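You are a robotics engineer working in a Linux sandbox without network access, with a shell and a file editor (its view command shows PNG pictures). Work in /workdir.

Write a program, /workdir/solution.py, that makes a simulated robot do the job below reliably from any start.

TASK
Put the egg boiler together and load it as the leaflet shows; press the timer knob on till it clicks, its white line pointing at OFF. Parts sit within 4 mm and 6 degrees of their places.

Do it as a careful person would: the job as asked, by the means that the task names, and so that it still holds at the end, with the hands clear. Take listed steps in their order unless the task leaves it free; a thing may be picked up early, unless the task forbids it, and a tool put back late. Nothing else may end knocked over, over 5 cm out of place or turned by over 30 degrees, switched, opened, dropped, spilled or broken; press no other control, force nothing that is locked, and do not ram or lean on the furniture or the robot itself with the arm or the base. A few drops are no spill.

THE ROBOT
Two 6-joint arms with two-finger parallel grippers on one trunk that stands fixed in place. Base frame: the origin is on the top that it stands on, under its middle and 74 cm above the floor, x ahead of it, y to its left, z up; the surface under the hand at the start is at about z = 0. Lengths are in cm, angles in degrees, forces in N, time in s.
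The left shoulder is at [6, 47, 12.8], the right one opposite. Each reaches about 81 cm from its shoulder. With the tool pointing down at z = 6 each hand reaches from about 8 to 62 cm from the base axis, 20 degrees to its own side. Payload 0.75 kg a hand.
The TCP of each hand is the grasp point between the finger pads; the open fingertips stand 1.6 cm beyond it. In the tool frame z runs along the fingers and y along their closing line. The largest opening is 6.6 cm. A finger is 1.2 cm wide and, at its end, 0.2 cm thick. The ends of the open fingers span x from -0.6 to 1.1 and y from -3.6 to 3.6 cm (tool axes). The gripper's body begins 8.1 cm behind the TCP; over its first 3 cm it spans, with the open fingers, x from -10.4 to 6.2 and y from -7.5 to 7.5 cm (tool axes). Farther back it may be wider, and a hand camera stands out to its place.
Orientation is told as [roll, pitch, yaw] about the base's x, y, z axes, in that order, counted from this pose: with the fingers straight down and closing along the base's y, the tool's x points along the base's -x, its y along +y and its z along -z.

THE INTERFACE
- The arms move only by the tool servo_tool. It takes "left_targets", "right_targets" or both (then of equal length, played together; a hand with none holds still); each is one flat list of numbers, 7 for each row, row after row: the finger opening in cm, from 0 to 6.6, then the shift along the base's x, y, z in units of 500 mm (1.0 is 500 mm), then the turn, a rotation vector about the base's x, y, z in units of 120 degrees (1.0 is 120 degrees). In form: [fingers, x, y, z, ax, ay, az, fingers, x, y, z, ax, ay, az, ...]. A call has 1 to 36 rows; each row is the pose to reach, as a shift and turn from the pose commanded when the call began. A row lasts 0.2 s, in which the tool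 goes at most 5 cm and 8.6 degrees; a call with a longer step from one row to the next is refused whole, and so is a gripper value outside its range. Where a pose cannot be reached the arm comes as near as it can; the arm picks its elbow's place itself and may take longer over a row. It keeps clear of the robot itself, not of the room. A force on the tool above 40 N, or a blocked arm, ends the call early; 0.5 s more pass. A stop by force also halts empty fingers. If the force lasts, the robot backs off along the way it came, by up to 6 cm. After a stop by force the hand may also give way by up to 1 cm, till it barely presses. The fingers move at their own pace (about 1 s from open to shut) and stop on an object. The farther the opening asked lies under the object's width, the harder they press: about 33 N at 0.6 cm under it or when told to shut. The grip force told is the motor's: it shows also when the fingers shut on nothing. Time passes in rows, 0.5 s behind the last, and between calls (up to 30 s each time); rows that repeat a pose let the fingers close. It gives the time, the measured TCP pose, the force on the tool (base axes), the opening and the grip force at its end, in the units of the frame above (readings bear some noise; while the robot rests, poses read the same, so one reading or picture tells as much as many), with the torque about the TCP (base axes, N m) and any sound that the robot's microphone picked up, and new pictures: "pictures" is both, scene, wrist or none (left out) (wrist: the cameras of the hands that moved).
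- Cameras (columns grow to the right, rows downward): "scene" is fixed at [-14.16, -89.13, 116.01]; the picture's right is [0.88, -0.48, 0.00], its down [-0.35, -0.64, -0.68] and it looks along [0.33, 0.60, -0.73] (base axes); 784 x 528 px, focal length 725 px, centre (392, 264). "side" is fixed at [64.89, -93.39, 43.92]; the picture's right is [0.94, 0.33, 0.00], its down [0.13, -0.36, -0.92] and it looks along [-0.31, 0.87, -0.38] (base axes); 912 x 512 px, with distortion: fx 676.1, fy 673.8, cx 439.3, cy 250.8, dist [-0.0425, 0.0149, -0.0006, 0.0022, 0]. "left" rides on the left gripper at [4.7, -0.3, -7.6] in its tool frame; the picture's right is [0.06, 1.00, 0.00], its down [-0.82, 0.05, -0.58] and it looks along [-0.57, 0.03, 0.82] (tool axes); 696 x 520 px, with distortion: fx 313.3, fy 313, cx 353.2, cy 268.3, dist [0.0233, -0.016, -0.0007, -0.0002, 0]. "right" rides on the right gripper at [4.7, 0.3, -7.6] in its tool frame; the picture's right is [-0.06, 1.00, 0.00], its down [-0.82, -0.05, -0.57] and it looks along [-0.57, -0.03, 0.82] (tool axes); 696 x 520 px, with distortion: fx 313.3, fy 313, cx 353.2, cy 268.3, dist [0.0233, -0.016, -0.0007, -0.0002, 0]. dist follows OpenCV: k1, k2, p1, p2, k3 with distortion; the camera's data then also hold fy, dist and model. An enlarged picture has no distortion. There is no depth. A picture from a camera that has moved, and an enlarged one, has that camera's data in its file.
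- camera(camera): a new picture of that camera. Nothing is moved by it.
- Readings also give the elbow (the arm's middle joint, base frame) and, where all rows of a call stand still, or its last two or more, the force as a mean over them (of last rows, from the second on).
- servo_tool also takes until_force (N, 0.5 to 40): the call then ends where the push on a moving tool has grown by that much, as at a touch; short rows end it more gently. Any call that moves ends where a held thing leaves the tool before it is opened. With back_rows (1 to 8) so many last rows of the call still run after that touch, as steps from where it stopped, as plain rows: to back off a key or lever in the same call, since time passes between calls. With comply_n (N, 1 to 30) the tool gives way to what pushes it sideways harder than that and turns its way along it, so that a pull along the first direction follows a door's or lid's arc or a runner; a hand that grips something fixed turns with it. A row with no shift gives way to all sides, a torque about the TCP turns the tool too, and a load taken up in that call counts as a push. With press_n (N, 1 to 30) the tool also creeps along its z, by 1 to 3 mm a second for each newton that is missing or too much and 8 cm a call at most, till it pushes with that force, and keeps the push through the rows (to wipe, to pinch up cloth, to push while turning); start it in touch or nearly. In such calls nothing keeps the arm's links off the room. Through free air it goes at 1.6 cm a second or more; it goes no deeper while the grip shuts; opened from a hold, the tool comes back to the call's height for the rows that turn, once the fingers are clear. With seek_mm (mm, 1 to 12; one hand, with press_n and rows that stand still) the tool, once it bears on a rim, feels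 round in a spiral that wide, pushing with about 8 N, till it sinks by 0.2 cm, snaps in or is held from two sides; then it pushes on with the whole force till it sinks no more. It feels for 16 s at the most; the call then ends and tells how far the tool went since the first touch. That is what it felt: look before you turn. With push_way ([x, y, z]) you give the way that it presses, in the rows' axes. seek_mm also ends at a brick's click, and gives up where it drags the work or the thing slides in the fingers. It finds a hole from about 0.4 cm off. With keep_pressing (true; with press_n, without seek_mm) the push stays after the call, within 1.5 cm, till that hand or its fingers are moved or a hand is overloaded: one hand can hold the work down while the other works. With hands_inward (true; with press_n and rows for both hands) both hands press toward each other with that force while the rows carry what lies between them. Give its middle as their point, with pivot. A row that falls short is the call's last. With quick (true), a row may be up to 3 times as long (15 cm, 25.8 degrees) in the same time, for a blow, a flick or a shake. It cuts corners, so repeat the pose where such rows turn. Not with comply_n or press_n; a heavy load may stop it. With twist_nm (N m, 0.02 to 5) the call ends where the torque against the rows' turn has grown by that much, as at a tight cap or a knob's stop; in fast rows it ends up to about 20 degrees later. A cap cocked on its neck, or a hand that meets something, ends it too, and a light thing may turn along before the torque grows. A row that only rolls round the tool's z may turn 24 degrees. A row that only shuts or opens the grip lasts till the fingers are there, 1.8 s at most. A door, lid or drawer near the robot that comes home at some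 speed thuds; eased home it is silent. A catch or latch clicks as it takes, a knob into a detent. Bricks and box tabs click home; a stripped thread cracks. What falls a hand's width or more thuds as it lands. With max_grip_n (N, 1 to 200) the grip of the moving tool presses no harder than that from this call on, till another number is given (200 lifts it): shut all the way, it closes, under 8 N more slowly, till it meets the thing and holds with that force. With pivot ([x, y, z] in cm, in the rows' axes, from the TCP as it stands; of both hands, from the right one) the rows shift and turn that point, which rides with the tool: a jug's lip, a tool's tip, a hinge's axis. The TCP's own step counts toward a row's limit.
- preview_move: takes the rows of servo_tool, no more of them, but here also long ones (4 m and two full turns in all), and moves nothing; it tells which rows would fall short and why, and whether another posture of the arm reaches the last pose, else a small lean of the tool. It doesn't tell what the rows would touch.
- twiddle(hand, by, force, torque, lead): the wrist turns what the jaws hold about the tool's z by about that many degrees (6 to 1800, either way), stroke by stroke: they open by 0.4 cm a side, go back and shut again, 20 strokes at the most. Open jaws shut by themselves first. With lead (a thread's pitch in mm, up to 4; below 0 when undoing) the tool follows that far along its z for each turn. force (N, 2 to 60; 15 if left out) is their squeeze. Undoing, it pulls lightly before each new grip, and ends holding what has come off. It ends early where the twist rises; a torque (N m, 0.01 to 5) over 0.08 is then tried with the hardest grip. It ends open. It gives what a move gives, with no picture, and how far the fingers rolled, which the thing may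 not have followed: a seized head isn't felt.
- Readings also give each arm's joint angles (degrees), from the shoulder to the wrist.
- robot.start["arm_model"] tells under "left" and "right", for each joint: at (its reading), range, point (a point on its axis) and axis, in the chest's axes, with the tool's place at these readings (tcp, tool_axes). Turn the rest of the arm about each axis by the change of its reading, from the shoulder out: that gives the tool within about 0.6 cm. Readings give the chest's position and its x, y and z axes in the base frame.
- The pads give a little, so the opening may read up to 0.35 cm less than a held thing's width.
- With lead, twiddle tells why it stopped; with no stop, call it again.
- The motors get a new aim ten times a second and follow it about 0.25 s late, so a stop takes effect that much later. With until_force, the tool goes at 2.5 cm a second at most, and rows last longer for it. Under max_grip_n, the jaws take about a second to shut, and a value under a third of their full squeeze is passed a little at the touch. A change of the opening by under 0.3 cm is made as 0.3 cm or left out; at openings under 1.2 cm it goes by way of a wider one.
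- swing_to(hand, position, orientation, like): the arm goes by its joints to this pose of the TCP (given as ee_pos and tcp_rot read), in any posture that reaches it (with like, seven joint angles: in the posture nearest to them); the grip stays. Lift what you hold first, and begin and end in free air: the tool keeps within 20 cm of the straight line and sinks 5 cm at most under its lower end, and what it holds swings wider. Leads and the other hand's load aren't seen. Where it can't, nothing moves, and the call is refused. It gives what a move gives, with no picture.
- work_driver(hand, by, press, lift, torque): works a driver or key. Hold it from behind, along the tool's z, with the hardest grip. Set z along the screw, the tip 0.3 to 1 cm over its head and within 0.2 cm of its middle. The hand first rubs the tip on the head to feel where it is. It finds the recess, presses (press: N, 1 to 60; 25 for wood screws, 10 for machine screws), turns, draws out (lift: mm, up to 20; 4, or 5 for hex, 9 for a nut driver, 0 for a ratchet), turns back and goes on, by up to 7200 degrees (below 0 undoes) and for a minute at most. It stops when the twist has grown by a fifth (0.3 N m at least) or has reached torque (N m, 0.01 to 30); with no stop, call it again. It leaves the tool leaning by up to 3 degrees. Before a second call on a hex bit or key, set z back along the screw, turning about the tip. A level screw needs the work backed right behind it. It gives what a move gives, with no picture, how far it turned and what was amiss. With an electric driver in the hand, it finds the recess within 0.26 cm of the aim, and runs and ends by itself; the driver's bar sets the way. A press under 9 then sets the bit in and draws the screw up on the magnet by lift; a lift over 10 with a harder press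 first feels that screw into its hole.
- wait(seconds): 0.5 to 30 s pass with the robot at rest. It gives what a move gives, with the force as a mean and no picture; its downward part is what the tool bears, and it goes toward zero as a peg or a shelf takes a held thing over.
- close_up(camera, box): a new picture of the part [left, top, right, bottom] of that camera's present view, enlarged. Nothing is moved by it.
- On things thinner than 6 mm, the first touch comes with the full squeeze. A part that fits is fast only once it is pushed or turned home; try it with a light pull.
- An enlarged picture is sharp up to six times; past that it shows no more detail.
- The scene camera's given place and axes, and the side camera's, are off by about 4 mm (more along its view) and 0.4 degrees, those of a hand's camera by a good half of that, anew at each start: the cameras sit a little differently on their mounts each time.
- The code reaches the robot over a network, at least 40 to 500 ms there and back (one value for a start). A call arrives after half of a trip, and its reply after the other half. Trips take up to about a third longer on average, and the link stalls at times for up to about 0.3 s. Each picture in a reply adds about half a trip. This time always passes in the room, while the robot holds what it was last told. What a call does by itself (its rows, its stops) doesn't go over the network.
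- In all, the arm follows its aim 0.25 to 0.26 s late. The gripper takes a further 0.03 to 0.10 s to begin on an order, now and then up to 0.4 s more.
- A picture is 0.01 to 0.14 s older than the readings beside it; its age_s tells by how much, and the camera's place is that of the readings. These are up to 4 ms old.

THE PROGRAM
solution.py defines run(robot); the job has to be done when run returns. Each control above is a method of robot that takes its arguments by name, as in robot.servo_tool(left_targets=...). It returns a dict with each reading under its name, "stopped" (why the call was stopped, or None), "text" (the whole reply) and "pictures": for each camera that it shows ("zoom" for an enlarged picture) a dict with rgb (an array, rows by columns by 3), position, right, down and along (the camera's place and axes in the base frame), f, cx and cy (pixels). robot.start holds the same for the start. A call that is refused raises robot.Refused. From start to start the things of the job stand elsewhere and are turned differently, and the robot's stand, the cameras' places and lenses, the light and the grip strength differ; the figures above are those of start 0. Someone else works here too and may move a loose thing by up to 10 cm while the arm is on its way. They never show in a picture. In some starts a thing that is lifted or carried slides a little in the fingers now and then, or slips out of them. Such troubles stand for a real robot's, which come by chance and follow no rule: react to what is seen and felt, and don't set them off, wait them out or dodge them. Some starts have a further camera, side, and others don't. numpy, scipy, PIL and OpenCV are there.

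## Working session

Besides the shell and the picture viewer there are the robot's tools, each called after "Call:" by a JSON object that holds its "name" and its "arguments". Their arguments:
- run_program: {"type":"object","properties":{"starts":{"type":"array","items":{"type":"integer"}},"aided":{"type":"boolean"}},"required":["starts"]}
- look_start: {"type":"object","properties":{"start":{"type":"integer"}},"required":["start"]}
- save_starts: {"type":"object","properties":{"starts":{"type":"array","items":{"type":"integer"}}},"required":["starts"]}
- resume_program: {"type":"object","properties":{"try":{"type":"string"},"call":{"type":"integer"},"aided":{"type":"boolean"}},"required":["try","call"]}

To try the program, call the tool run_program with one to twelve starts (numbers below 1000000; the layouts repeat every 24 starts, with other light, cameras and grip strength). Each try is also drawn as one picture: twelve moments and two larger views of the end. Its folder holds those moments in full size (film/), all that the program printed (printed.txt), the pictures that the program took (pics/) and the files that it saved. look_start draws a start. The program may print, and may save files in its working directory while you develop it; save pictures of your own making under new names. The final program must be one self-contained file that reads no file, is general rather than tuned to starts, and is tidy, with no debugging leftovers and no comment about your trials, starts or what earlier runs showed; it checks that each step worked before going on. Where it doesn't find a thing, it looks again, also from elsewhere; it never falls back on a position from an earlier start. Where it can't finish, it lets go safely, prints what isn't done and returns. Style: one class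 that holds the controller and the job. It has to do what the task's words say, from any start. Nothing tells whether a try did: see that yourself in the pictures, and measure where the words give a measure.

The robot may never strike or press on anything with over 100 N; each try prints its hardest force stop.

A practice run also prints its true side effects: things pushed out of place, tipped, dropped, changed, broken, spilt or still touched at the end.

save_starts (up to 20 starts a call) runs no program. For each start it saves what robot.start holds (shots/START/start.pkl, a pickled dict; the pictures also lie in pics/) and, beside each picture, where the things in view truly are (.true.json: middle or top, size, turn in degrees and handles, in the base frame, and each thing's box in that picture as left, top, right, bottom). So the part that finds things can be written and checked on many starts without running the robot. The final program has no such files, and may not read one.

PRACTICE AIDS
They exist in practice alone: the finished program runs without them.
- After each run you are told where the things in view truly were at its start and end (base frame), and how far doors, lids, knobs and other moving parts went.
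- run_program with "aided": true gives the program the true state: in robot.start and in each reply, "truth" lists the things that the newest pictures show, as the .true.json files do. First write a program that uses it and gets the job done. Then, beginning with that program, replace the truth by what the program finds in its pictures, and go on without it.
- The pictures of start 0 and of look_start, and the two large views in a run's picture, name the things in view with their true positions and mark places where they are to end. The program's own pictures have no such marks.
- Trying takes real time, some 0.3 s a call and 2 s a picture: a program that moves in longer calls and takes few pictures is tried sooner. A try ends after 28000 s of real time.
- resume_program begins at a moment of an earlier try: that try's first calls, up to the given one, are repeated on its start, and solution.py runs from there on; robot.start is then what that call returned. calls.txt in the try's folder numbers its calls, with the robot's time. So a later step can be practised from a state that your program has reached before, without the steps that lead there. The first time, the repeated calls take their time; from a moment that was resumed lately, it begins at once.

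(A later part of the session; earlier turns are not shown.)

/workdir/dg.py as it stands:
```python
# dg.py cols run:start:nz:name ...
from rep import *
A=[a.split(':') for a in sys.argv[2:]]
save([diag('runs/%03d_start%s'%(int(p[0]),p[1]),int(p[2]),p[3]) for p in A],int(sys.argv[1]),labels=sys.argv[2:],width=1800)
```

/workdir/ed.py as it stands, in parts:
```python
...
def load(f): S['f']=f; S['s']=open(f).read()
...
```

```bash
cd /workdir; for s in 12 7 17; do echo "== $s"; grep -E "INSTALL|DONE|MOVE|LOCATE|Trying|Stopping|FOLLOW|ROUTE|MISSING|fingers \(|placed|Error" runs/015_start$s/printed.txt | cut -c1-260 | head -42; done
```

```text
== 12
[46 z31] INSTALL knob call 46 clock 78.5
[46 z31] MOVE knob
[46 z31] ROUTE knob right z [-0.  0. -1.] y [-0.58  0.81  0.  ]  [ 51.78 -17.65   1.83]
[57 z33] fingers (0, 200) 2.7 26.4
[83 z44] fingers (4,) 4.0 0.1
[87 z46]   placed: knob in base [10.86  0.02  3.  ] turn [ 0.34 -0.36 -2.6 ] misfit 0.44 TRUE [10.83  0.12  4.  ] tilt 0 yaw -7.0
[87 z46] ROUTE knob right z [-0.01 -0.01 -1.  ] y [-0.03  1.   -0.01]  [27.1  -0.85  4.07]
[89 z47]   placed: knob in base [10.82  0.04  3.  ] turn [ 0.29 -0.59 -7.25]
[90 z47] fingers (1.2,) 1.25 0.0
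[94 z47] FOLLOW True ['heard: snap']
[99 z49]   placed: knob in base [10.91 -0.03  2.97] turn [-0.18 -0.78 -6.39] misfit 1.07 TRUE [10.82  0.02  3.9 ] tilt 0 yaw -8.0
[99 z49] MOVE knob
[99 z49] ROUTE knob left z [-0.01  0.   -1.  ] y [0.04 1.   0.  ]  [27.07 -0.81  4.04]
[102 z50]   placed: knob in base [10.9  -0.04  2.96] turn [ 0.97 -1.66 -7.81]
[104 z51]   placed: knob in base [10.89 -0.05  2.97] turn [ 1.18 -1.02 -7.8 ]
[108 z51] fingers (0, 200) 2.7 26.1
Trying again: the boiler is not where it was.
[118 z54] fingers (5,) 4.99 0.1
[120 z54] LOCATE knob
[128 z59]   placed: knob in base [10.93 -0.01  2.94] turn [-0.75 -0.76 -5.46] misfit 0.93 TRUE [10.73 -0.02  3.9 ] tilt 0 yaw -6.0
[128 z59] MOVE knob
[128 z59] ROUTE knob right z [-0.01  0.01 -1.  ] y [0.01 1.   0.01]  [25.89 -0.67  4.  ]
[131 z60]   placed: knob in base [10.99  0.08  2.88] turn [-0.95 -1.63 -5.89]
[134 z61]   placed: knob in base [10.97  0.1   2.88] turn [-1.09 -1.03 -6.03]
[139 z61] fingers (0, 200) 2.7 26.1
Trying again: the boiler is not where it was.
[149 z64] fingers (5,) 4.99 0.1
[151 z64] LOCATE knob
[157 z68]   placed: knob in base [10.94  0.03  3.01] turn [-2.6  -1.12 -6.58] misfit 1.19 TRUE [10.73 -0.02  3.9 ] tilt 0 yaw -6.0
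[157 z68] MOVE knob
[157 z68] ROUTE knob left z [-0.02  0.04 -1.  ] y [0.05 1.   0.04]  [24.62 -0.66  4.06]
[160 z69]   placed: knob in base [10.94  0.03  3.01] turn [ 0.33 -1.12 -5.61]
[163 z70]   placed: knob in base [10.94  0.03  3.01] turn [ 0.73 -0.53 -5.47]
[168 z70] fingers (0, 200) 2.7 26.1
Trying again: the boiler is not where it was.
[178 z73] fingers (5,) 4.99 0.0
[180 z73] LOCATE knob
[186 z77]   placed: knob in base [10.98 -0.08  3.03] turn [-1.38 -0.97 -4.63] misfit 0.82 TRUE [10.82  0.02  3.9 ] tilt 0 yaw -5.0
[186 z77] ROUTE knob right z [-0.02  0.02 -1.  ] y [-0.    1.    0.02]  [23.48 -0.57  4.09]
[189 z78]   placed: knob in base [10.97 -0.02  3.03] turn [-0.99 -1.13 -6.25]
[190 z78] fingers (1.2,) 1.22 0.2
[203 z80]   placed: knob in base [10.93 -0.02  2.98] turn [-1.13 -1.1  -5.59] misfit 0.97 TRUE [10.82  0.02  3.9 ] tilt 0 yaw -5.0
== 7
[42 z27] INSTALL knob call 42 clock 70.5
[42 z27] MOVE knob
[42 z27] ROUTE knob right z [ 0.08  0.09 -0.99] y [-0.76  0.65  0.  ]  [39.73 -9.7   1.78]
[51 z29] fingers (0, 200) 2.64 33.0
[68 z36] FOLLOW True ["right hand out of reach, approached as far as the arm can: row 1 (row 1: the arm can't take that pose from this posture; short by 0.0 cm and 3.0 degrees)"]
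[68 z36] fingers (4,) 4.04 0.1
[73 z38]   placed: knob in base [10.93 -0.06  3.14] turn [-2.31 -1.02  1.86] misfit 0.52 TRUE [10.71 -0.03  4.  ] tilt 0 yaw 4.0
[73 z38] ROUTE knob left z [-0.02  0.04 -1.  ] y [-0.08  1.    0.04]  [31.87  4.45  4.21]
[76 z39]   placed: knob in base [10.96 -0.06  3.14] turn [-1.91 -0.99  2.95]
[77 z39] fingers (1.2,) 1.16 0.0
[85 z39] FOLLOW True ['heard: snap']
[90 z41]   placed: knob in base [10.96 -0.1   3.09] turn [-2.06 -0.78  9.26] misfit 1.59 TRUE [10.71  0.07  3.9 ] tilt 0 yaw 9.0
[90 z41] MOVE knob
[90 z41] ROUTE knob left z [ 0.02  0.03 -1.  ] y [-0.04  1.    0.03]  [31.79  4.54  4.16]
[92 z42]   placed: knob in base [11.   -0.02  3.03] turn [-0.1  -1.82  8.62]
[95 z43]   placed: knob in base [10.99 -0.02  3.04] turn [-0.49 -1.38  8.57]
[100 z43] fingers (0, 200) 2.64 33.1
Trying again: the boiler is not where it was.
[110 z46] fingers (5,) 5.04 0.6
[111 z46] LOCATE knob
[117 z50]   placed: knob in base [10.99 -0.04  3.03] turn [-0.14 -2.37  7.03] misfit 1.24 TRUE [10.71 -0.03  3.9 ] tilt 0 yaw 7.0
[117 z50] MOVE knob
[117 z50] ROUTE knob left z [-0.01 -0.   -1.  ] y [-0.  1. -0.]  [30.63  4.41  4.09]
[119 z51]   placed: knob in base [11.01 -0.02  3.  ] turn [-0.57 -1.97  6.63]
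[121 z52]   placed: knob in base [10.98 -0.02  3.01] turn [-0.77 -1.21  6.67]
[126 z52] fingers (0, 200) 2.64 32.9
Trying again: the boiler is not where it was.
[136 z55] fingers (5,) 5.04 0.9
[137 z55] LOCATE knob
[145 z60]   placed: knob in base [10.97 -0.06  3.02] turn [-0.95 -0.96  5.35] misfit 0.92 TRUE [10.71 -0.03  3.9 ] tilt 0 yaw 5.0
[145 z60] MOVE knob
[145 z60] ROUTE knob left z [-0.02  0.01 -1.  ] y [-0.14  0.99  0.02]  [29.38  4.37  4.08]
[147 z61]   placed: knob in base [10.96 -0.04  3.  ] turn [-0.16 -1.39  5.26]
[150 z62]   placed: knob in base [10.95 -0.04  3.01] turn [ 0.12 -0.51  5.29]
[153 z62] fingers (0, 200) 2.68 33.2
Trying again: the boiler is not where it was.
[163 z65] fingers (5,) 4.96 0.0
[164 z65] LOCATE knob
[170 z69]   placed: knob in base [10.77 -0.38  2.72] turn [ 2.43 -0.18  4.47] misfit 1.51 TRUE [10.71  0.07  3.9 ] tilt 0 yaw 6.0
[170 z69] MOVE knob
[170 z69] ROUTE knob left z [ 0.   -0.04 -1.  ] y [-0.14  0.99 -0.04]  [28.57  4.51  3.76]
[172 z70]   placed: knob in base [10.84 -0.23  2.86] turn [-0.21 -1.13  4.98]
== 17
[48 z33] INSTALL knob call 48 clock 80.3
[48 z33] MOVE knob
[48 z33] ROUTE knob right z [ 0.41 -0.26 -0.87] y [-0.53 -0.85  0.  ]  [ 50.6  -19.89   1.85]
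[60 z35] fingers (0, 200) 2.64 32.6
[64 z36] FOLLOW True ['right hand out of reach, approached as far as the arm can: row 12 (row 12: the arm is stretched; short by 1.1 cm and 0.0 degrees)']
[90 z46] fingers (4,) 4.01 0.0
[91 z46] FOLLOW True ['right hand out of reach, approached as far as the arm can: row 5 (row 5: the arm is stretched; short by 0.7 cm and 0.0 degrees)']
[94 z48]   placed: knob in base [10.99 -0.06  3.05] turn [ 1.64 -1.07  0.44] misfit 0.33 TRUE [10.76  0.01  4.  ] tilt 0 yaw 0.0
[94 z48] ROUTE knob right z [ 0.14  0.01 -0.99] y [0.11 0.99 0.03]  [44.02 -1.27  4.09]
[96 z49]   placed: knob in base [10.99 -0.15  3.03] turn [ 1.35 -1.24 -0.34]
[97 z49] fingers (1.2,) 1.18 0.1
[104 z49] FOLLOW False ['stops so far: 1', 'stopped in row 13 (right hand): the arm was blocked; the commanded pose is now the measured one']
[105 z49] FOLLOW True ['right hand out of reach, approached as far as the arm can: row 1 (row 1: joint 2, 3 at its end (1 is at the shoulder); short by 0.0 cm and 0.0 degrees)', 'stops so far: 1']
[106 z49] FOLLOW True ['right hand out of reach, approached as far as the arm can: row 1 (row 1: joint 2, 3 at its end (1 is at the shoulder); short by 0.0 cm and 0.0 degrees)', 'stops so far: 1']
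[107 z49] FOLLOW True ['right hand out of reach, approached as far as the arm can: row 1 (row 1: joint 2, 3 at its end (1 is at the shoulder); short by 0.0 cm and 0.0 degrees)', 'stops so far: 1']
[108 z49] FOLLOW False ['right hand out of reach, approached as far as the arm can: row 1 (row 1: joint 2, 3 at its end (1 is at the shoulder); short by 0.3 cm and 0.0 degrees)', 'stops so far: 1']
Trying again: the right arm was stopped: None.
[109 z49] FOLLOW True ['stops so far: 1']
[109 z49] fingers (3.2,) 3.19 0.1
[110 z49] FOLLOW True ['stops so far: 1']
[110 z49] LOCATE knob
[111 z49] FOLLOW True ['stops so far: 1']
[114 z51] FOLLOW False ['stops so far: 2', 'stopped in row 9 (right hand): the arm was blocked; the commanded pose is now the measured one']
Trying again: the right arm was stopped: stopped in row 9 (right hand): the arm was blocked; the commanded pose is now the measured one.
[114 z51] LOCATE knob
[115 z51] FOLLOW True ['stops so far: 2']
[118 z53] FOLLOW False ['right hand out of reach, approached as far as the arm can: row 2 (row 2: joint 3 at its end (1 is at the shoulder); short by 1.5 cm and 1.0 degrees)', 'stops so far: 2']
Trying again: the right arm was stopped: None.
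[118 z53] LOCATE knob
[119 z53] FOLLOW True ['right hand out of reach, approached as far as the arm can: row 2 (row 2: joint 3 at its end (1 is at the shoulder); short by 0.4 cm and 1.0 degrees)', 'stops so far: 2']
[122 z55] FOLLOW False ['right hand out of reach, approached as far as the arm can: row 2 (row 2: joint 3 at its end (1 is at the shoulder); short by 1.2 cm and 1.0 degrees)', 'stops so far: 2']
Trying again: the right arm was stopped: None.
[122 z55] LOCATE knob
[123 z55] FOLLOW True ['right hand out of reach, approached as far as the arm can: row 2 (row 2: joint 3 at its end (1 is at the shoulder); short by 0.3 cm and 1.0 degrees)', 'stops so far: 2']
[126 z57] FOLLOW False ['right hand out of reach, approached as far as the arm can: row 2 (row 2: joint 3 at its end (1 is at the shoulder); short by 0.8 cm and 0.0 degrees)', 'stops so far: 2']
Trying again: the right arm was stopped: None.
[126 z57] LOCATE knob
[127 z57] FOLLOW True ['right hand out of reach, approached as far as the arm can: row 2 (row 2: joint 3 at its end (1 is at the shoulder); short by 0.4 cm and 1.0 degrees)', 'stops so far: 2']
[130 z59] FOLLOW False ['right hand out of reach, approached as far as the arm can: row 2 (row 2: joint 3 at its end (1 is at the shoulder); short by 1.1 cm and 1.0 degrees)', 'stops so far: 2']
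Trying again: the right arm was stopped: None.
[130 z59] LOCATE knob
[131 z59] FOLLOW False ['right hand out of reach, approached as far as the arm can: row 2 (row 2: joint 3 at its end (1 is at the shoulder); short by 0.5 cm and 1.0 degrees)', 'stops so far: 2']
```

```bash
cd /workdir; for s in 0 3 20; do echo "== $s"; grep -E "INSTALL|DONE|MOVE|LOCATE|Trying|Stopping|FOLLOW|ROUTE|MISSING|Error" runs/015_start$s/printed.txt | cut -c1-200 | head -42; done
```

```text
== 0
[46 z31] INSTALL knob call 46 clock 75.8
[46 z31] MOVE knob
[46 z31] ROUTE knob right z [ 0.03  0.11 -0.99] y [-0.96  0.27  0.  ]  [ 40.79 -12.38   1.85]
[78 z42] MOVE knob
[78 z42] ROUTE knob right z [ 0.48  0.08 -0.88] y [-0.16  0.99  0.01]  [28.17 -0.03  4.61]
[105 z53] ROUTE knob left z [-0.02  0.02 -1.  ] y [0.03 1.   0.02]  [28.82  0.11  4.2 ]
[116 z54] FOLLOW True ['heard: snap']
[121 z56] DONE knob in base [10.96 -0.07  3.09] turn [-0.89 -1.19 -2.38] misfit 0.47 TRUE [10.8 -0.   3.9] tilt 0 yaw -4.0
[121 z56] INSTALL dish call 121 clock 179.7
[121 z56] MOVE dish
[121 z56] ROUTE dish right z [-0. -0. -1.] y [-0.64  0.77  0.  ]  [ 26.39 -39.65   1.42]
[149 z67] DONE dish in base [-0.03  0.    3.99] turn [-0.14 -0.01] misfit 0.08 TRUE [0.  0.  4.8] tilt 0 yaw 161.0
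[149 z67] INSTALL egg rack call 149 clock 220.3
[149 z67] MOVE egg rack
[149 z67] ROUTE egg rack left z [ 0.16 -0.17 -0.97] y [0.76 0.65 0.01]  [29.5  19.74  3.34]
[180 z78] DONE egg rack in base [-0.12 -0.05  7.02] turn [  0.28   0.21 179.67] misfit 0.30 TRUE [-0.2  0.   9.6] tilt 0 yaw 0.0
[180 z78] INSTALL egg call 180 clock 257.5
[180 z78] MOVE egg 4
[180 z78] ROUTE egg 4 left z [ 0.59 -0.   -0.81] y [-0. -1.  0.]  [17.49 30.85  2.15]
[185 z80] FOLLOW True ["left hand out of reach, approached as far as the arm can: row 4 (row 4: the arm would meet the robot's body; short by 0.7 cm and 0.0 degrees)"]
[186 z80] FOLLOW True ["left hand out of reach, approached as far as the arm can: row 1 (row 1: the arm would meet the robot's body; short by 0.9 cm and 0.0 degrees)"]
[187 z80] FOLLOW True ["left hand out of reach, approached as far as the arm can: row 1 (row 1: the arm would meet the robot's body; short by 0.9 cm and 0.0 degrees)"]
[188 z80] FOLLOW True ["left hand out of reach, approached as far as the arm can: row 1 (row 1: the arm would meet the robot's body; short by 0.9 cm and 0.0 degrees)"]
[189 z80] FOLLOW True ["left hand out of reach, approached as far as the arm can: row 1 (row 1: the arm would meet the robot's body; short by 0.9 cm and 1.0 degrees)"]
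Trying again: the egg 4 is not seen in the fingers.
[202 z83] LOCATE egg 4
[208 z87] MOVE egg 4
[208 z87] ROUTE egg 4 left z [ 0.56 -0.   -0.83] y [-0.01 -1.    0.  ]  [17.37 30.95  2.09]
[213 z89] FOLLOW True ["left hand out of reach, approached as far as the arm can: row 4 (row 4: the arm would meet the robot's body; short by 0.5 cm and 0.0 degrees)"]
[214 z89] FOLLOW True ["left hand out of reach, approached as far as the arm can: row 1 (row 1: the arm would meet the robot's body; short by 0.7 cm and 0.0 degrees)"]
[215 z89] FOLLOW True ["left hand out of reach, approached as far as the arm can: row 1 (row 1: the arm would meet the robot's body; short by 0.7 cm and 0.0 degrees)"]
[216 z89] FOLLOW True ["left hand out of reach, approached as far as the arm can: row 1 (row 1: the arm would meet the robot's body; short by 0.7 cm and 0.0 degrees)"]
[217 z89] FOLLOW True ["left hand out of reach, approached as far as the arm can: row 1 (row 1: the arm would meet the robot's body; short by 0.7 cm and 0.0 degrees)"]
Trying again: the egg 4 is not seen in the fingers.
[225 z90] LOCATE egg 4
[231 z94] MOVE egg 4
[231 z94] ROUTE egg 4 left z [ 0.56 -0.01 -0.83] y [-0.01 -1.   -0.  ]  [17.47 30.98  2.05]
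[236 z96] FOLLOW True ["left hand out of reach, approached as far as the arm can: row 4 (row 4: the arm would meet the robot's body; short by 0.4 cm and 0.0 degrees)"]
[237 z96] FOLLOW True ["left hand out of reach, approached as far as the arm can: row 1 (row 1: the arm would meet the robot's body; short by 0.8 cm and 1.0 degrees)"]
[238 z96] FOLLOW True ["left hand out of reach, approached as far as the arm can: row 1 (row 1: the arm would meet the robot's body; short by 0.8 cm and 1.0 degrees)"]
[239 z96] FOLLOW True ["left hand out of reach, approached as far as the arm can: row 1 (row 1: the arm would meet the robot's body; short by 0.8 cm and 1.0 degrees)"]
[240 z96] FOLLOW True ["left hand out of reach, approached as far as the arm can: row 1 (row 1: the arm would meet the robot's body; short by 0.8 cm and 1.0 degrees)"]
== 3
[48 z33] INSTALL knob call 48 clock 96.4
[48 z33] MOVE knob
[48 z33] ROUTE knob right z [ 0.01  0.01 -1.  ] y [0.52 0.86 0.01]  [ 39.39 -17.55   1.72]
[78 z44] ROUTE knob left z [-0.02  0.02 -1.  ] y [-0.02  1.    0.02]  [28.77  0.18  4.09]
[88 z45] FOLLOW True ['heard: snap']
[93 z47] DONE knob in base [10.96 -0.08  3.03] turn [-0.81 -1.09  2.69] misfit 0.50 TRUE [10.8 -0.   3.9] tilt 0 yaw 2.0
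[93 z47] INSTALL dish call 93 clock 185.5
[93 z47] MOVE dish
[93 z47] ROUTE dish right z [-0. -0. -1.] y [-0.5   0.87 -0.  ]  [ 25.93 -40.45   1.68]
[121 z58] DONE dish in base [-0.01 -0.05  4.02] turn [-0.04 -0.07] misfit 0.15 TRUE [ 0.  -0.1  4.8] tilt 0 yaw 163.0
[121 z58] INSTALL egg rack call 121 clock 235.2
[121 z58] MOVE egg rack
[121 z58] ROUTE egg rack left z [ 0.15 -0.17 -0.97] y [0.78 0.63 0.01]  [28.47 19.56  3.22]
[153 z69] DONE egg rack in base [-0.08 -0.13  7.02] turn [ -0.25   0.11 -90.  ] misfit 0.35 TRUE [-0.1 -0.1  9.6] tilt 0 yaw 0.0
[153 z69] INSTALL egg call 153 clock 284.7
[153 z69] MOVE egg 4
[153 z69] ROUTE egg 4 left z [ 0.6   0.15 -0.79] y [-0.02  0.98  0.17]  [16.55 35.33  2.21]
[156 z70] FOLLOW False ["left hand out of reach, approached as far as the arm can: row 1 (row 1: the arm would meet the robot's body; short by 0.4 cm and 0.0 degrees)"]
Trying again: the left arm was stopped: None.
[158 z70] LOCATE egg 4
[164 z74] MOVE egg 4
[164 z74] ROUTE egg 4 left z [ 0.57  0.15 -0.81] y [-0.01  0.98  0.17]  [16.48 35.52  2.07]
[167 z75] FOLLOW False ["left hand out of reach, approached as far as the arm can: row 1 (row 1: the arm would meet the robot's body; short by 0.7 cm and 2.0 degrees)"]
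Trying again: the left arm was stopped: None.
[169 z75] LOCATE egg 4
[175 z79] MOVE egg 4
[175 z79] ROUTE egg 4 left z [ 0.57  0.15 -0.81] y [-0.01  0.98  0.17]  [16.45 35.49  2.07]
[178 z80] FOLLOW False ["left hand out of reach, approached as far as the arm can: row 1 (row 1: the arm would meet the robot's body; short by 0.6 cm and 1.0 degrees)"]
Trying again: the left arm was stopped: None.
[180 z80] LOCATE egg 4
[186 z84] MOVE egg 4
[186 z84] ROUTE egg 4 left z [ 0.58  0.15 -0.8 ] y [-0.01  0.98  0.17]  [16.45 35.52  2.05]
[189 z85] FOLLOW False ["left hand out of reach, approached as far as the arm can: row 1 (row 1: the arm would meet the robot's body; short by 0.5 cm and 1.0 degrees)"]
Trying again: the left arm was stopped: None.
[191 z85] LOCATE egg 4
[197 z89] MOVE egg 4
[197 z89] ROUTE egg 4 left z [ 0.57  0.15 -0.81] y [-0.01  0.98  0.17]  [16.43 35.51  2.06]
[200 z90] FOLLOW False ["left hand out of reach, approached as far as the arm can: row 1 (row 1: the arm would meet the robot's body; short by 0.5 cm and 1.0 degrees)"]
Trying again: the left arm was stopped: None.
[202 z90] LOCATE egg 4
Stopping: the egg 4 could not be seated.
== 20
[44 z29] INSTALL knob call 44 clock 90.1
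[44 z29] MOVE knob
[44 z29] ROUTE knob right z [-0.  0. -1.] y [-0.59  0.8   0.  ]  [ 52.2  -15.62   1.98]
[76 z40] ROUTE knob right z [-0.03  0.03 -1.  ] y [-0.04  1.    0.03]  [28.37 -0.84  4.22]
[82 z41] FOLLOW True ['heard: snap']
[87 z43] DONE knob in base [11.   -0.03  3.09] turn [-1.53 -1.59  1.82] misfit 0.48 TRUE [10.8 -0.   3.9] tilt 0 yaw 3.0
[87 z43] INSTALL dish call 87 clock 167.8
[87 z43] MOVE dish
[87 z43] ROUTE dish right z [-0. -0. -1.] y [-0.17  0.98 -0.  ]  [ 24.46 -39.06   1.35]
[114 z54] DONE dish in base [-0.04 -0.01  3.98] turn [-0.25  0.03] misfit 0.12 TRUE [ 0.  -0.1  4.8] tilt 0 yaw -18.0
[114 z54] INSTALL egg rack call 114 clock 217.0
[114 z54] MOVE egg rack
[114 z54] ROUTE egg rack left z [ 0.15 -0.17 -0.97] y [0.76 0.65 0.01]  [28.93 19.41  3.52]
[141 z65] DONE egg rack in base [ 0.05 -0.05  7.01] turn [  0.4    0.11 179.44] misfit 0.19 TRUE [ 0.  -0.1  9.6] tilt 0 yaw 0.0
[141 z65] INSTALL egg call 141 clock 259.2
[141 z65] MOVE egg 1
[141 z65] ROUTE egg 1 left z [ 0.3   0.19 -0.94] y [-0.55  0.84  0.  ]  [31.46 33.62  4.36]
Trying again: the egg 1 is not where it was.
[147 z67] LOCATE egg 1
[153 z71] MOVE egg 1
[153 z71] ROUTE egg 1 left z [ 0.3   0.19 -0.94] y [-0.48  0.88  0.02]  [31.38 33.53  4.33]
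Trying again: the egg 1 is not where it was.
[159 z73] LOCATE egg 1
[165 z77] MOVE egg 1
[165 z77] ROUTE egg 1 left z [ 0.3   0.17 -0.94] y [-0.46  0.89  0.02]  [31.38 33.56  4.4 ]
Trying again: the egg 1 is not where it was.
[171 z79] LOCATE egg 1
[177 z83] MOVE egg 1
[177 z83] ROUTE egg 1 left z [ 0.3   0.17 -0.94] y [-0.44  0.9   0.02]  [31.36 33.54  4.34]
Trying again: the egg 1 is not where it was.
[183 z85] LOCATE egg 1
[189 z89] MOVE egg 1
[189 z89] ROUTE egg 1 left z [ 0.29  0.19 -0.94] y [-0.51  0.86  0.02]  [31.35 33.54  4.34]
Trying again: the egg 1 is not where it was.
[196 z91] LOCATE egg 1
Stopping: the egg 1 could not be seated.
```

```bash
cd /workdir; sed -n '/MOVE knob/,/heard/p' runs/015_start12/printed.txt | cut -c1-230 | head -70
```

```text
[46 z31] MOVE knob
[46 z31] ROUTE knob right z [-0.  0. -1.] y [-0.58  0.81  0.  ]  [ 51.78 -17.65   1.83]
[47 z31] travel left [18.94 18.45 22.84] q [-65. -22. 117.  -1.  45.   4.] miss [ 0.1  -0.24 -0.22] 4.0s cpu 0.0
[48 z31] travel right [ 52.09 -17.46   9.05] q [32. 55. 40.  2. 87. -2.] miss [0.19 0.06 1.09] 3.8s cpu 0.0
[49 z32] track right32 knob True [0.91] err [ 0.42 -0.28 -0.12] tilt 0.4/0 yaw 0.3
[50 z32] glide (0.25,) [1.61 0.24] left [0.08 0.17 0.22] [ 0.2  -0.3   0.36] F [0.6, 0.3, 3.0]
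[51 z33] track right33 knob True [0.91] err [ 0.43 -0.28 -0.1 ] tilt 0.6/0 yaw 0.4
[56 z33] glide () [1.36 0.26 0.41 0.19 0.29] left [-0.25 -0.08 -0.2 ] [-0.22  0.53 -0.27] F [13.7, 9.1, -0.8]
[57 z33] fingers (0, 200) 2.7 26.4
[58 z33] glide (1,) [1.8  0.32] left [0.06 0.07 0.5 ] [ 0.34 -0.5   0.06] F [0.1, 0.6, -5.6]
[59 z34] track right34 knob True [0.89] err [ 0.42 -0.22 -0.06] tilt 0.5/1 yaw 0.2
[59 z34]   in hand: shift [ 0.27 -0.01  0.01] turn [0.15 0.22 0.49] | knob in base [-12.55  18.62   3.22] turn [-0.11 -0.5  29.2 ]
[60 z34] travel right [27.58 -0.82  8.42] q [65. 47. 55. -0. 81. 62.] miss [-0.15  0.27  0.9 ] 4.9s cpu 0.1
[61 z35] track left 35 base True [0.57] err [ 0.28 -0.24  0.  ] tilt 0.1/0 yaw 0.0
[61 z35] track left 35 knob True [0.88] err [ 0.33 -0.35 -0.13] tilt 3.2/4 yaw 0.8
[62 z36] track right36 base True [0.64] err [ 0.3  -0.19  0.  ] tilt 0.1/0 yaw 0.1
[62 z36] track right36 knob True [0.91] err [ 0.32 -0.21 -0.14] tilt 3.1/4 yaw 0.4
[62 z36]   in hand: shift [ 0.31 -0.   -0.06] turn [0.32 0.84 0.4 ] | knob in base [10.93  0.37  5.17] turn [ 3.05 -0.22  0.34] TRUE [10.94  0.31  6.2 ] tilt 4 yaw 0.0
[63 z36] glide (0.3, 1, 0.6) [0.39] left [ 0.1  -0.13 -0.02] [0.31 0.35 0.13] F [5.9, 15.0, -0.8]
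[64 z37] track left 37 base True [0.62] err [ 0.3 -0.2  0. ] tilt 0.1/0 yaw 0.1
[64 z37] track left 37 knob True [0.89] err [ 0.26 -0.19 -0.18] tilt 0.4/1 yaw 0.1
[65 z38] track right38 base True [0.62] err [ 0.29 -0.2   0.  ] tilt 0.1/0 yaw 0.1
[65 z38] track right38 knob True [0.9] err [ 0.26 -0.21 -0.19] tilt 0.3/1 yaw -0.1
[65 z38]   in hand: shift [ 0.3  -0.01 -0.07] turn [0.11 1.15 0.49] | knob in base [11.04 -0.1   5.41] turn [ 0.17  0.02 -0.16] TRUE [11.01 -0.09  6.5 ] tilt 1 yaw 0.0
[70 z38] glide (0.1, 5, 0.6) [0.62 0.19 0.17 0.11 0.14] left [0.03 0.19 0.03] [ 0.35 -0.03  0.23] F [2.8, 5.6, -2.5]
[71 z38] glide (0, 1, 0.6) [0.73] left [ 0.1   0.06 -0.54] [-0.35 -0.07  0.09] F [2.9, 4.4, 12.0]
[72 z39] track left 39 base True [0.6] err [ 0.29 -0.2   0.  ] tilt 0.1/0 yaw 0.1
[72 z39] track left 39 knob True [0.8] err [ 0.3  -0.23 -0.21] tilt 0.1/1 yaw -0.2
[73 z40] track right40 base True [0.65] err [ 0.3  -0.19  0.  ] tilt 0.1/0 yaw 0.1
[73 z40] track right40 knob True [0.91] err [ 0.31 -0.19 -0.17] tilt 0.3/1 yaw -0.1
[73 z40]   in hand: shift [ 0.33 -0.   -0.11] turn [0.4  1.43 0.59] | knob in base [11.12 -0.01  3.74] turn [-0.04 -0.38 -0.18] TRUE [11.12 -0.    4.8 ] tilt 1 yaw 0.0
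[74 z40] glide (0.3, 1, 0.6) [1.01] left [0.14 0.05 0.74] [ 0.41 -0.43 -0.05] F [-0.6, 0.4, -5.7]
[75 z41] track left 41 base True [0.62] err [ 0.3  -0.19  0.  ] tilt 0.1/0 yaw 0.1
[75 z41] track left 41 knob True [0.85] err [ 0.33 -0.24 -0.15] tilt 0.9/1 yaw 0.5
[76 z42] track right42 base True [0.64] err [ 0.3  -0.19  0.  ] tilt 0.1/0 yaw 0.1
[76 z42] track right42 knob True [0.9] err [ 0.33 -0.24 -0.16] tilt 0.7/1 yaw 0.5
[76 z42]   in hand: shift [ 0.34  0.   -0.11] turn [0.43 0.56 0.28] | knob in base [11.08  0.04  4.65] turn [0.44 0.38 0.39] TRUE [11.12 -0.    5.7 ] tilt 1 yaw 0.0
[78 z42] glide (0.1, 5, 0.6) [0.2  0.13 0.06] left [0.04 0.02 0.05] [-0.06 -0.2  -0.18] F [-5.8, -11.3, -0.8]
[79 z42] glide (0, 1, 0.6) [0.69] left [-0.06 -0.02 -0.41] [-0.21  0.1   0.38] F [0.4, -0.2, 7.8]
[80 z43] track left 43 base True [0.62] err [ 0.29 -0.19  0.  ] tilt 0.1/0 yaw 0.1
[80 z43] track left 43 knob True [0.8] err [ 0.31 -0.16 -0.12] tilt 1.1/1 yaw 0.6
[81 z44] track right44 base True [0.67] err [ 0.29 -0.19  0.  ] tilt 0.1/0 yaw 0.1
[81 z44] track right44 knob True [0.91] err [ 0.32 -0.17 -0.13] tilt 0.8/1 yaw 0.6
[81 z44]   in hand: shift [ 0.33  0.   -0.11] turn [0.52 1.54 0.44] | knob in base [10.9  -0.01  3.57] turn [-0.08 -0.87 -0.53] TRUE [10.92  0.01  4.6 ] tilt 1 yaw -1.0
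[82 z44] glide (0.12, 4, 0.6) [0.29 0.12] left [-0.09  0.03 -0.13] [-0.16 -0.18  0.19] F [5.1, 9.0, 0.4]
[83 z44] fingers (4,) 4.0 0.1
[84 z44] glide (1, 2) [2.4  0.35] left [0.2  0.04 0.46] [ 0.74 -0.51 -0.19] F [0.9, 0.5, -5.5]
[85 z44] travel right [24.02 -7.91 23.53] q [64. 16. 71.  4. 79. -0.] miss [ 0.04 -0.42 -0.56] 3.4s cpu 0.0
[86 z45] track left 45 base True [0.48] err [ 0.29 -0.18  0.  ] tilt 0.1/0 yaw 0.1
[86 z45] track left 45 knob True [0.82] err [ 0.24 -0.01 -0.05] tilt 0.5/0 yaw 5.9
[87 z46] track right46 base True [0.83] err [ 0.32 -0.13 -0.  ] tilt 0.1/0 yaw 0.1
[87 z46] track right46 knob True [0.64] err [ 0.3  -0.05 -0.1 ] tilt 0.5/0 yaw 4.5
[87 z46]   placed: knob in base [10.86  0.02  3.  ] turn [ 0.34 -0.36 -2.6 ] misfit 0.44 TRUE [10.83  0.12  4.  ] tilt 0 yaw -7.0
[87 z46] ROUTE knob right z [-0.01 -0.01 -1.  ] y [-0.03  1.   -0.01]  [27.1  -0.85  4.07]
[88 z46] travel right [27.48 -0.79 11.29] q [64. 44. 53.  1. 85. 64.] miss [-0.29  0.6   0.41] 5.2s cpu 0.0
[89 z47] track right47 knob True [0.91] err [ 0.34 -0.08 -0.11] tilt 0.6/0 yaw -0.1
[89 z47]   placed: knob in base [10.82  0.04  3.  ] turn [ 0.29 -0.59 -7.25]
[90 z47] fingers (1.2,) 1.25 0.0
[91 z47] glide () [2.16 0.12] left [-0.06 -0.09  0.  ] [ 0.04  0.38 -0.01] F [0.0, 0.2, 3.6]
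[94 z47] FOLLOW True ['heard: snap']
[99 z49] MOVE knob
[99 z49] ROUTE knob left z [-0.01  0.   -1.  ] y [0.04 1.   0.  ]  [27.07 -0.81  4.04]
[100 z49] travel right [ 18.41 -20.26  23.17] q [ 63. -26. 119.   3.  47.  -2.] miss [-0.4   0.35 -0.49] 4.4s cpu 0.0
[101 z49] travel left [27.51 -0.84 11.25] q [-66.  49.  46.   0.  88. -61.] miss [ 0.22 -0.14  0.77] 3.7s cpu 0.0
[102 z50] track left 50 knob True [0.91] err [ 0.29 -0.08 -0.05] tilt 1.9/0 yaw 0.3
[102 z50]   placed: knob in base [10.9  -0.04  2.96] turn [ 0.97 -1.66 -7.81]
[103 z50] glide (0.25,) [1.68 0.24] left [0.21 0.01 0.17] [-0.63 -0.1  -0.44] F [4.1, -10.3, 0.5]
[104 z51] track left 51 knob True [0.91] err [ 0.29 -0.06 -0.04] tilt 1.6/0 yaw 0.3
[104 z51]   placed: knob in base [10.89 -0.05  2.97] turn [ 1.18 -1.02 -7.8 ]
[107 z51] glide () [1.39 0.28 0.28 0.08] left [-0.02 -0.05  0.09] [-0.19 -0.11  0.08] F [0.1, 1.5, -5.1]
```

```bash
cd /workdir; cat > /tmp/q.py <<'E'
import pickle,sys,numpy as np
np.set_printoptions(suppress=True,precision=1,linewidth=170)
d=pickle.load(open('runs/%s/rec.pkl'%sys.argv[1],'rb')); h=sys.argv[2]
for i in range(int(sys.argv[3]),int(sys.argv[4])):
    k,kw,r=d['calls'][i]
    if k=='servo_tool': print(i+1,[a for a in kw if 'targets' in a],{a:b for a,b in kw.items() if 'targets' not in a},r[h+'_ee_pos'],r[h+'_tcp_rot'],r[h+'_joint angles'],r[h+'_force'])
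E
python3 /tmp/q.py 015_start17 right 92 112; python3 /tmp/q.py 015_start0 left 180 192;  python3 /tmp/q.py 015_start3 left 153 158; python3 -c "
import pickle; d=pickle.load(open('/workdir/runs/015_start3/rec.pkl','rb')); print(d['start']['arm_model']['left'])"
```

```text
95 ['right_targets'] {} [42.64, -0.96, 10.85] [-7.5, -14.9, 0.8] [57.0, 66.7, 0.0, 2.2, -17.4, 108.3, 51.3] [7.3, 10.9, 7.5]
97 ['right_targets'] {'max_grip_n': 200} [42.64, -0.94, 10.86] [-7.4, -15.0, 0.8] [57.0, 66.7, 0.0, 2.1, -17.4, 108.3, 51.3] [6.9, 10.4, 6.1]
98 ['right_targets'] {} [43.59, 0.09, 8.03] [-1.3, -10.8, -2.4] [54.6, 69.4, 0.0, 1.4, -10.1, 104.2, 54.2] [0.4, 0.1, 3.3]
99 ['right_targets'] {} [44.3, 0.04, 7.31] [0.4, -9.6, -3.2] [53.4, 70.1, 0.0, 1.2, -7.9, 102.9, 54.3] [-1.7, -2.4, 2.9]
100 ['right_targets'] {} [44.34, 0.03, 7.25] [0.4, -9.5, -3.2] [53.3, 70.1, 0.0, 1.3, -7.9, 102.9, 54.3] [-2.0, -0.9, 2.3]
101 ['right_targets'] {} [44.35, 0.02, 7.21] [0.3, -9.5, -3.2] [53.3, 70.2, 0.0, 1.3, -7.9, 102.9, 54.3] [-2.0, -0.4, 3.5]
102 ['right_targets'] {} [44.33, -0.01, 7.19] [0.3, -9.5, -3.2] [53.3, 70.2, 0.0, 1.3, -7.9, 102.9, 54.3] [-1.1, -1.6, 2.6]
103 ['right_targets'] {'press_n': 10, 'push_way': [0, 0, -1]} [44.36, -0.04, 7.09] [0.2, -9.4, -3.2] [53.3, 70.2, 0.0, 1.4, -7.9, 102.9, 54.3] [-0.1, -1.0, 2.9]
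104 ['right_targets'] {'press_n': 17, 'push_way': [0, 0, -1]} [44.3, -0.03, 7.03] [0.2, -9.3, -3.1] [53.3, 70.3, 0.0, 1.4, -7.8, 102.9, 54.3] [-6.4, -8.6, -3.8]
105 ['right_targets'] {'press_n': 24, 'push_way': [0, 0, -1]} [44.33, 0.01, 6.69] [-0.1, -9.1, -3.0] [53.3, 69.8, 0.0, 3.0, -7.8, 102.1, 54.3] [-10.2, -12.1, -5.0]
106 ['right_targets'] {'press_n': 30, 'push_way': [0, 0, -1]} [44.34, 0.01, 6.7] [-0.1, -9.1, -3.0] [53.3, 69.7, 0.0, 3.2, -7.8, 102.0, 54.3] [4.9, 6.6, 3.0]
107 ['right_targets'] {'press_n': 30, 'push_way': [0, 0, -1]} [44.37, 0.05, 6.69] [0.0, -9.2, -2.9] [53.3, 69.5, 0.0, 3.7, -7.7, 101.6, 54.2] [-8.8, -11.6, 0.2]
108 ['right_targets'] {} [44.37, 0.05, 6.69] [0.0, -9.2, -2.9] [53.3, 69.5, 0.0, 3.8, -7.7, 101.6, 54.2] [-8.9, -11.3, -1.6]
109 ['right_targets'] {'max_grip_n': 200} [44.42, 0.14, 6.94] [0.5, -9.5, -3.1] [53.3, 69.9, 0.0, 2.3, -7.7, 102.0, 54.3] [-1.0, -2.6, 0.1]
110 ['right_targets'] {} [43.54, -0.41, 10.55] [-0.2, -9.5, -3.1] [53.8, 61.8, 0.0, 11.7, -8.1, 101.3, 54.9] [1.3, -0.1, -4.3]
111 ['right_targets'] {} [37.82, -8.66, 32.26] [0.0, -11.1, 53.6] [50.0, 43.3, 0.0, 1.5, 0.9, 124.3, -3.1] [-3.2, -2.8, -9.9]
181 ['left_targets'] {} [13.43, 31.3, 8.57] [-2.1, 35.1, 176.8] [104.5, -26.7, 0.0, 152.1, -36.5, 69.4, -60.3] [2.5, -2.0, 4.1]
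183 ['left_targets'] {} [15.45, 30.35, 4.79] [-1.3, 36.3, 176.6] [98.3, -17.8, 0.0, 155.8, -44.8, 56.6, -54.4] [-1.6, -0.4, 4.5]
185 ['left_targets'] {} [16.39, 30.34, 3.51] [-1.2, 36.3, 176.8] [95.0, -14.8, 0.0, 157.0, -48.4, 52.2, -52.4] [-2.2, -1.2, 1.9]
186 ['left_targets'] {} [16.4, 30.41, 3.49] [-1.2, 36.1, 177.1] [94.8, -14.8, 0.0, 157.0, -48.2, 52.2, -52.4] [-0.6, 1.6, 2.3]
187 ['left_targets'] {} [16.4, 30.41, 3.49] [-1.2, 36.1, 177.1] [94.8, -14.8, 0.0, 157.0, -48.2, 52.2, -52.4] [-1.2, 1.6, 1.2]
188 ['left_targets'] {} [16.4, 30.42, 3.48] [-1.3, 36.1, 177.1] [94.8, -14.8, 0.0, 157.0, -48.2, 52.2, -52.4] [-0.5, 1.1, 0.9]
189 ['left_targets'] {} [16.4, 30.42, 3.48] [-1.3, 36.1, 177.1] [94.8, -14.7, 0.0, 157.0, -48.2, 52.2, -52.4] [-0.9, 1.2, 1.3]
190 ['left_targets'] {'max_grip_n': 10} [16.47, 30.48, 3.43] [-1.6, 36.3, 176.9] [94.8, -14.5, 0.0, 157.0, -48.3, 52.3, -52.2] [0.4, 0.9, 1.5]
191 ['left_targets'] {} [16.45, 30.27, 6.75] [-0.7, 36.2, 177.2] [94.7, -22.4, 0.0, 154.1, -43.5, 59.2, -61.2] [-1.1, 1.4, -6.2]
154 ['left_targets'] {} [12.75, 34.05, 8.93] [12.5, -37.2, -9.1] [109.9, -25.9, 0.0, 152.6, -33.4, 78.1, 119.4] [-0.9, -6.4, 1.1]
156 ['left_targets'] {} [12.76, 34.08, 8.92] [12.5, -37.2, -9.1] [110.0, -25.9, 0.0, 152.6, -33.4, 78.1, 119.5] [-0.5, -5.3, 1.1]
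157 ['left_targets'] {'max_grip_n': 200} [12.76, 34.09, 8.91] [12.5, -37.2, -9.1] [110.0, -25.9, 0.0, 152.6, -33.4, 78.1, 119.5] [0.8, -1.8, 0.8]
158 ['left_targets'] {} [10.35, 33.66, 12.05] [11.9, -37.6, -8.9] [117.4, -27.7, 0.0, 146.8, -30.0, 87.7, 121.1] [3.4, -0.1, -5.7]
{'at': [10.32, -7.11, 0.0, 92.58, -0.08, 95.61, 10.15], 'range': [[-175.0, 175.0], [-104.0, 70.0], [0.0, 0.0], [2.0, 178.0], [-175.0, 175.0], [-105.0, 126.0], [-175.0, 175.0]], 'point': [[6.0, 47.0, -4.8], [6.0, 47.0, 0.0], [6.0, 47.0, 0.0], [8.16, 46.61, 30.51], [27.77, 43.04, 32.09], [37.58, 41.25, 32.88], [37.39, 41.3, 22.41]], 'axis': [[0.0, 0.0, -1.0], [0.1791, 0.9838, 0.0], [0.0, 0.0, 0.0], [0.1791, 0.9838, 0.0], [-0.9807, 0.1786, -0.079], [0.179, 0.9838, 0.0014], [0.0182, -0.0048, 0.9998]], 'slides': [False, False, False, False, False, False, False], 'tcp': [37.23, 41.34, 12.91], 'tool_axes': [[-0.9998, 0.002, 0.0174], [0.0021, 1.0, 0.0047], [-0.0174, 0.0048, -0.9998]]}
```

```bash
cd /workdir; sed -n '/INSTALL egg call/,/LOCATE/p' runs/015_start20/printed.txt | cut -c1-200; OMP_NUM_THREADS=1 python3 dg.py 3 15:20:66:"egg 1" 15:20:67:"egg 1" 15:20:73:"egg 1"; for s in 0 3 20 14 22 7 17; do sed -n '/MOVE knob/,/INSTALL dish/p' runs/015_start$s/printed.txt | grep TRUE | sed 's/.*knob in base/ /' | head -9; echo; done
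```

```text
[141 z65] INSTALL egg call 141 clock 259.2
[141 z65] MOVE egg 1
[141 z65] ROUTE egg 1 left z [ 0.3   0.19 -0.94] y [-0.55  0.84  0.  ]  [31.46 33.62  4.36]
[142 z65] travel left [29.72 32.49 10.54] q [-48.  -4. 121.  26.  60. -90.] miss [ 0.58 -0.45 -1.01] 6.9s cpu 0.0
[143 z66] track left 66 egg 1 True [0.64] err [-0.49 -0.08  0.1 ] tilt 0.3/0
[144 z66] glide (0.25,) [2.97 0.2 ] left [ 0.05 -0.11 -0.27] [ 0.29  0.56 -0.44] F [-1.5, -1.5, 3.2]
[145 z67] track left 67 egg 1 False [0.48, 0.48] err [-0.49 -0.08  0.1 ] tilt 0.3/0
Trying again: the egg 1 is not where it was.
[146 z67] fingers (6.6,) 6.56 0.0
[147 z67] glide (1, 2) [2.67 0.1 ] left [ 0.08 -0.07  0.02] [0.12 0.42 0.16] F [0.5, 0.5, -5.5]
[147 z67] LOCATE egg 1
66 egg 1 [0.64] err [-0.49 -0.08  0.1 ] tilt 0.3/0
67 egg 1 [0.48] err [-0.48 -0.1   0.1 ] tilt 0.3/0
73 egg 1 [0.49] err [-0.54 -0.15  0.11] tilt 0.3/0
  [10.89 -0.16  5.9 ] turn [ 2.32  1.37 -0.25] TRUE [11.1 -0.1  7.1] tilt 1 yaw 0.0
  [11.27  0.05  4.23] turn [ 0.7  -0.12 -0.22] TRUE [11.4  0.2  5.5] tilt 1 yaw 0.0
  [11.1  -0.    3.59] turn [-0.24 -0.4  -0.03] TRUE [11.2  0.2  4.8] tilt 1 yaw 0.0
  [11.03  0.02  3.65] turn [-4.87 26.37 -1.01] misfit 4.47 TRUE [11.3  0.1  4.5] tilt 28 yaw 0.0
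  [11.12 -0.28  6.42] turn [-2.55 -2.26 -0.13] TRUE [10.9 -0.1  7.3] tilt 1 yaw -1.0
  [11.14  0.09  5.  ] turn [ 2.02 -0.77 -0.66] TRUE [11.   0.1  5.9] tilt 3 yaw -1.0
  [10.95 -0.01  3.43] turn [0.33 0.15 0.08] TRUE [10.8  0.1  4.4] tilt 3 yaw 0.0
  [10.91  0.    3.13] turn [-1.24 -1.19 -1.86] misfit 0.42 TRUE [10.8 -0.   4. ] tilt 0 yaw -4.0
  [10.96 -0.07  3.09] turn [-0.89 -1.19 -2.38] misfit 0.47 TRUE [10.8 -0.   3.9] tilt 0 yaw -4.0

  [10.85 -0.09  5.49] turn [ 3.75 -3.52  0.75] TRUE [10.8 -0.1  6.4] tilt 6 yaw 1.0
  [10.87 -0.08  5.45] turn [ 3.96 -4.19  0.65] TRUE [10.8 -0.1  6.4] tilt 6 yaw 1.0
  [10.89 -0.02  3.25] turn [-0.18 -1.15  0.13] TRUE [10.8 -0.   4.2] tilt 1 yaw 0.0
  [10.91 -0.03  3.04] turn [-1.34 -0.96  0.18] misfit 0.28 TRUE [10.8 -0.   4. ] tilt 0 yaw 2.0
  [10.96 -0.08  3.03] turn [-0.81 -1.09  2.69] misfit 0.50 TRUE [10.8 -0.   3.9] tilt 0 yaw 2.0
  [10.96 -0.08  3.03] turn [-0.81 -1.09  2.69] misfit 0.50 TRUE [10.8 -0.   3.9] tilt 0 yaw 2.0

  [10.92 -0.05  6.27] turn [1.55 2.11 0.62] TRUE [11.  -0.   7.4] tilt 2 yaw 1.0
  [11.31 -0.08  5.41] turn [-0.82 -3.32  0.07] TRUE [11.2 -0.   6.3] tilt 0 yaw 0.0
  [11.01 -0.02  3.49] turn [-1.25 -0.3  -0.49] TRUE [10.9 -0.   4.4] tilt 3 yaw 0.0
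  [10.91  0.02  3.14] turn [-1.82 -1.46  1.79] misfit 0.49 TRUE [10.8 -0.   4. ] tilt 0 yaw 3.0
  [11.   -0.03  3.09] turn [-1.53 -1.59  1.82] misfit 0.48 TRUE [10.8 -0.   3.9] tilt 0 yaw 3.0
  [11.   -0.03  3.09] turn [-1.53 -1.59  1.82] misfit 0.48 TRUE [10.8 -0.   3.9] tilt 0 yaw 3.0

  [10.9  -0.18  6.29] turn [-0.24 -1.71  0.43] TRUE [10.81 -0.11  7.3 ] tilt 2 yaw 1.0
  [11.12  0.12  4.51] turn [ 1.12 -0.32 -0.2 ] TRUE [11.   0.1  5.5] tilt 3 yaw 0.0
  [10.91  0.03  3.37] turn [ 0.66 -0.24 -0.12] TRUE [10.81 -0.01  4.4 ] tilt 2 yaw 1.0
  [10.91 -0.09  3.01] turn [-2.33 -0.57  0.04] misfit 0.40 TRUE [10.71 -0.01  4.  ] tilt 0 yaw 1.0
  [10.94 -0.09  3.  ] turn [-1.73 -0.72  0.99] misfit 0.35 TRUE [10.71 -0.01  3.9 ] tilt 0 yaw 1.0
  [10.94 -0.09  3.  ] turn [-1.73 -0.72  0.99] misfit 0.35 TRUE [10.71 -0.01  3.9 ] tilt 0 yaw 1.0

  [11.02 -0.07  5.8 ] turn [ 1.92 -3.1   0.66] TRUE [10.89 -0.34  6.8 ] tilt 3 yaw 0.0
  [11.03 -0.06  5.78] turn [ 2.19 -2.84  0.52] TRUE [10.89 -0.34  6.8 ] tilt 3 yaw 0.0
  [10.94 -0.02  3.36] turn [ 0.13  0.41 -0.2 ] TRUE [10.8  -0.13  4.3 ] tilt 2 yaw -1.0
  [10.9  -0.02  3.07] turn [-1.5  -0.87  0.09] misfit 0.29 TRUE [10.7  -0.13  4.  ] tilt 0 yaw -1.0
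  [10.92 -0.11  3.03] turn [-1.58 -0.84  0.26] misfit 0.30 TRUE [10.7  -0.13  3.9 ] tilt 0 yaw -1.0
  [10.92 -0.11  3.03] turn [-1.58 -0.84  0.26] misfit 0.30 TRUE [10.7  -0.13  3.9 ] tilt 0 yaw -1.0

  [10.59 -0.75  6.47] turn [0.44 2.17 0.05] TRUE [10.68 -0.63  7.6 ] tilt 1 yaw 1.0
  [11.31 -0.15  3.87] turn [ 0.69 -0.65  0.46] TRUE [11.31  0.04  5.1 ] tilt 1 yaw 1.0
  [10.81 -0.11  3.45] turn [-0.7   0.3  -0.06] TRUE [10.81  0.06  4.6 ] tilt 1 yaw 0.0
  [10.93 -0.06  3.14] turn [-2.31 -1.02  1.86] misfit 0.52 TRUE [10.71 -0.03  4.  ] tilt 0 yaw 4.0
  [10.96 -0.1   3.09] turn [-2.06 -0.78  9.26] misfit 1.59 TRUE [10.71  0.07  3.9 ] tilt 0 yaw 9.0
  [10.72 -0.17  6.39] turn [-3.56 -3.6   4.44] TRUE [10.61  0.02  5.5 ] tilt 11 yaw 5.0
  [10.99 -0.04  3.03] turn [-0.14 -2.37  7.03] misfit 1.24 TRUE [10.71 -0.03  3.9 ] tilt 0 yaw 7.0
  [10.78 -0.18  6.15] turn [-3.14 -2.91  3.21] TRUE [10.61  0.02  5.3 ] tilt 10 yaw 4.0
  [10.97 -0.06  3.02] turn [-0.95 -0.96  5.35] misfit 0.92 TRUE [10.71 -0.03  3.9 ] tilt 0 yaw 5.0

  [10.98 -1.81  8.04] turn [-1.59  1.38 -1.82] TRUE [10.76 -1.61  8.9 ] tilt 4 yaw -1.0
  [11.27 -0.52  4.42] turn [-1.08  0.62 -0.24] TRUE [11.11 -0.35  5.4 ] tilt 2 yaw 0.0
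  [11.14  0.3   3.81] turn [ 1.63 -1.12  0.64] TRUE [10.91  0.43  4.8 ] tilt 1 yaw 1.0
  [10.78 -0.22  5.18] turn [ 0.84  0.73 -0.01] TRUE [10.57 -0.12  6.1 ] tilt 2 yaw 1.0
  [11.04 -0.08  3.62] turn [-0.09 -0.94  0.33] TRUE [10.86  0.02  4.6 ] tilt 3 yaw 1.0
  [10.99 -0.06  3.05] turn [ 1.64 -1.07  0.44] misfit 0.33 TRUE [10.76  0.01  4.  ] tilt 0 yaw 0.0
```

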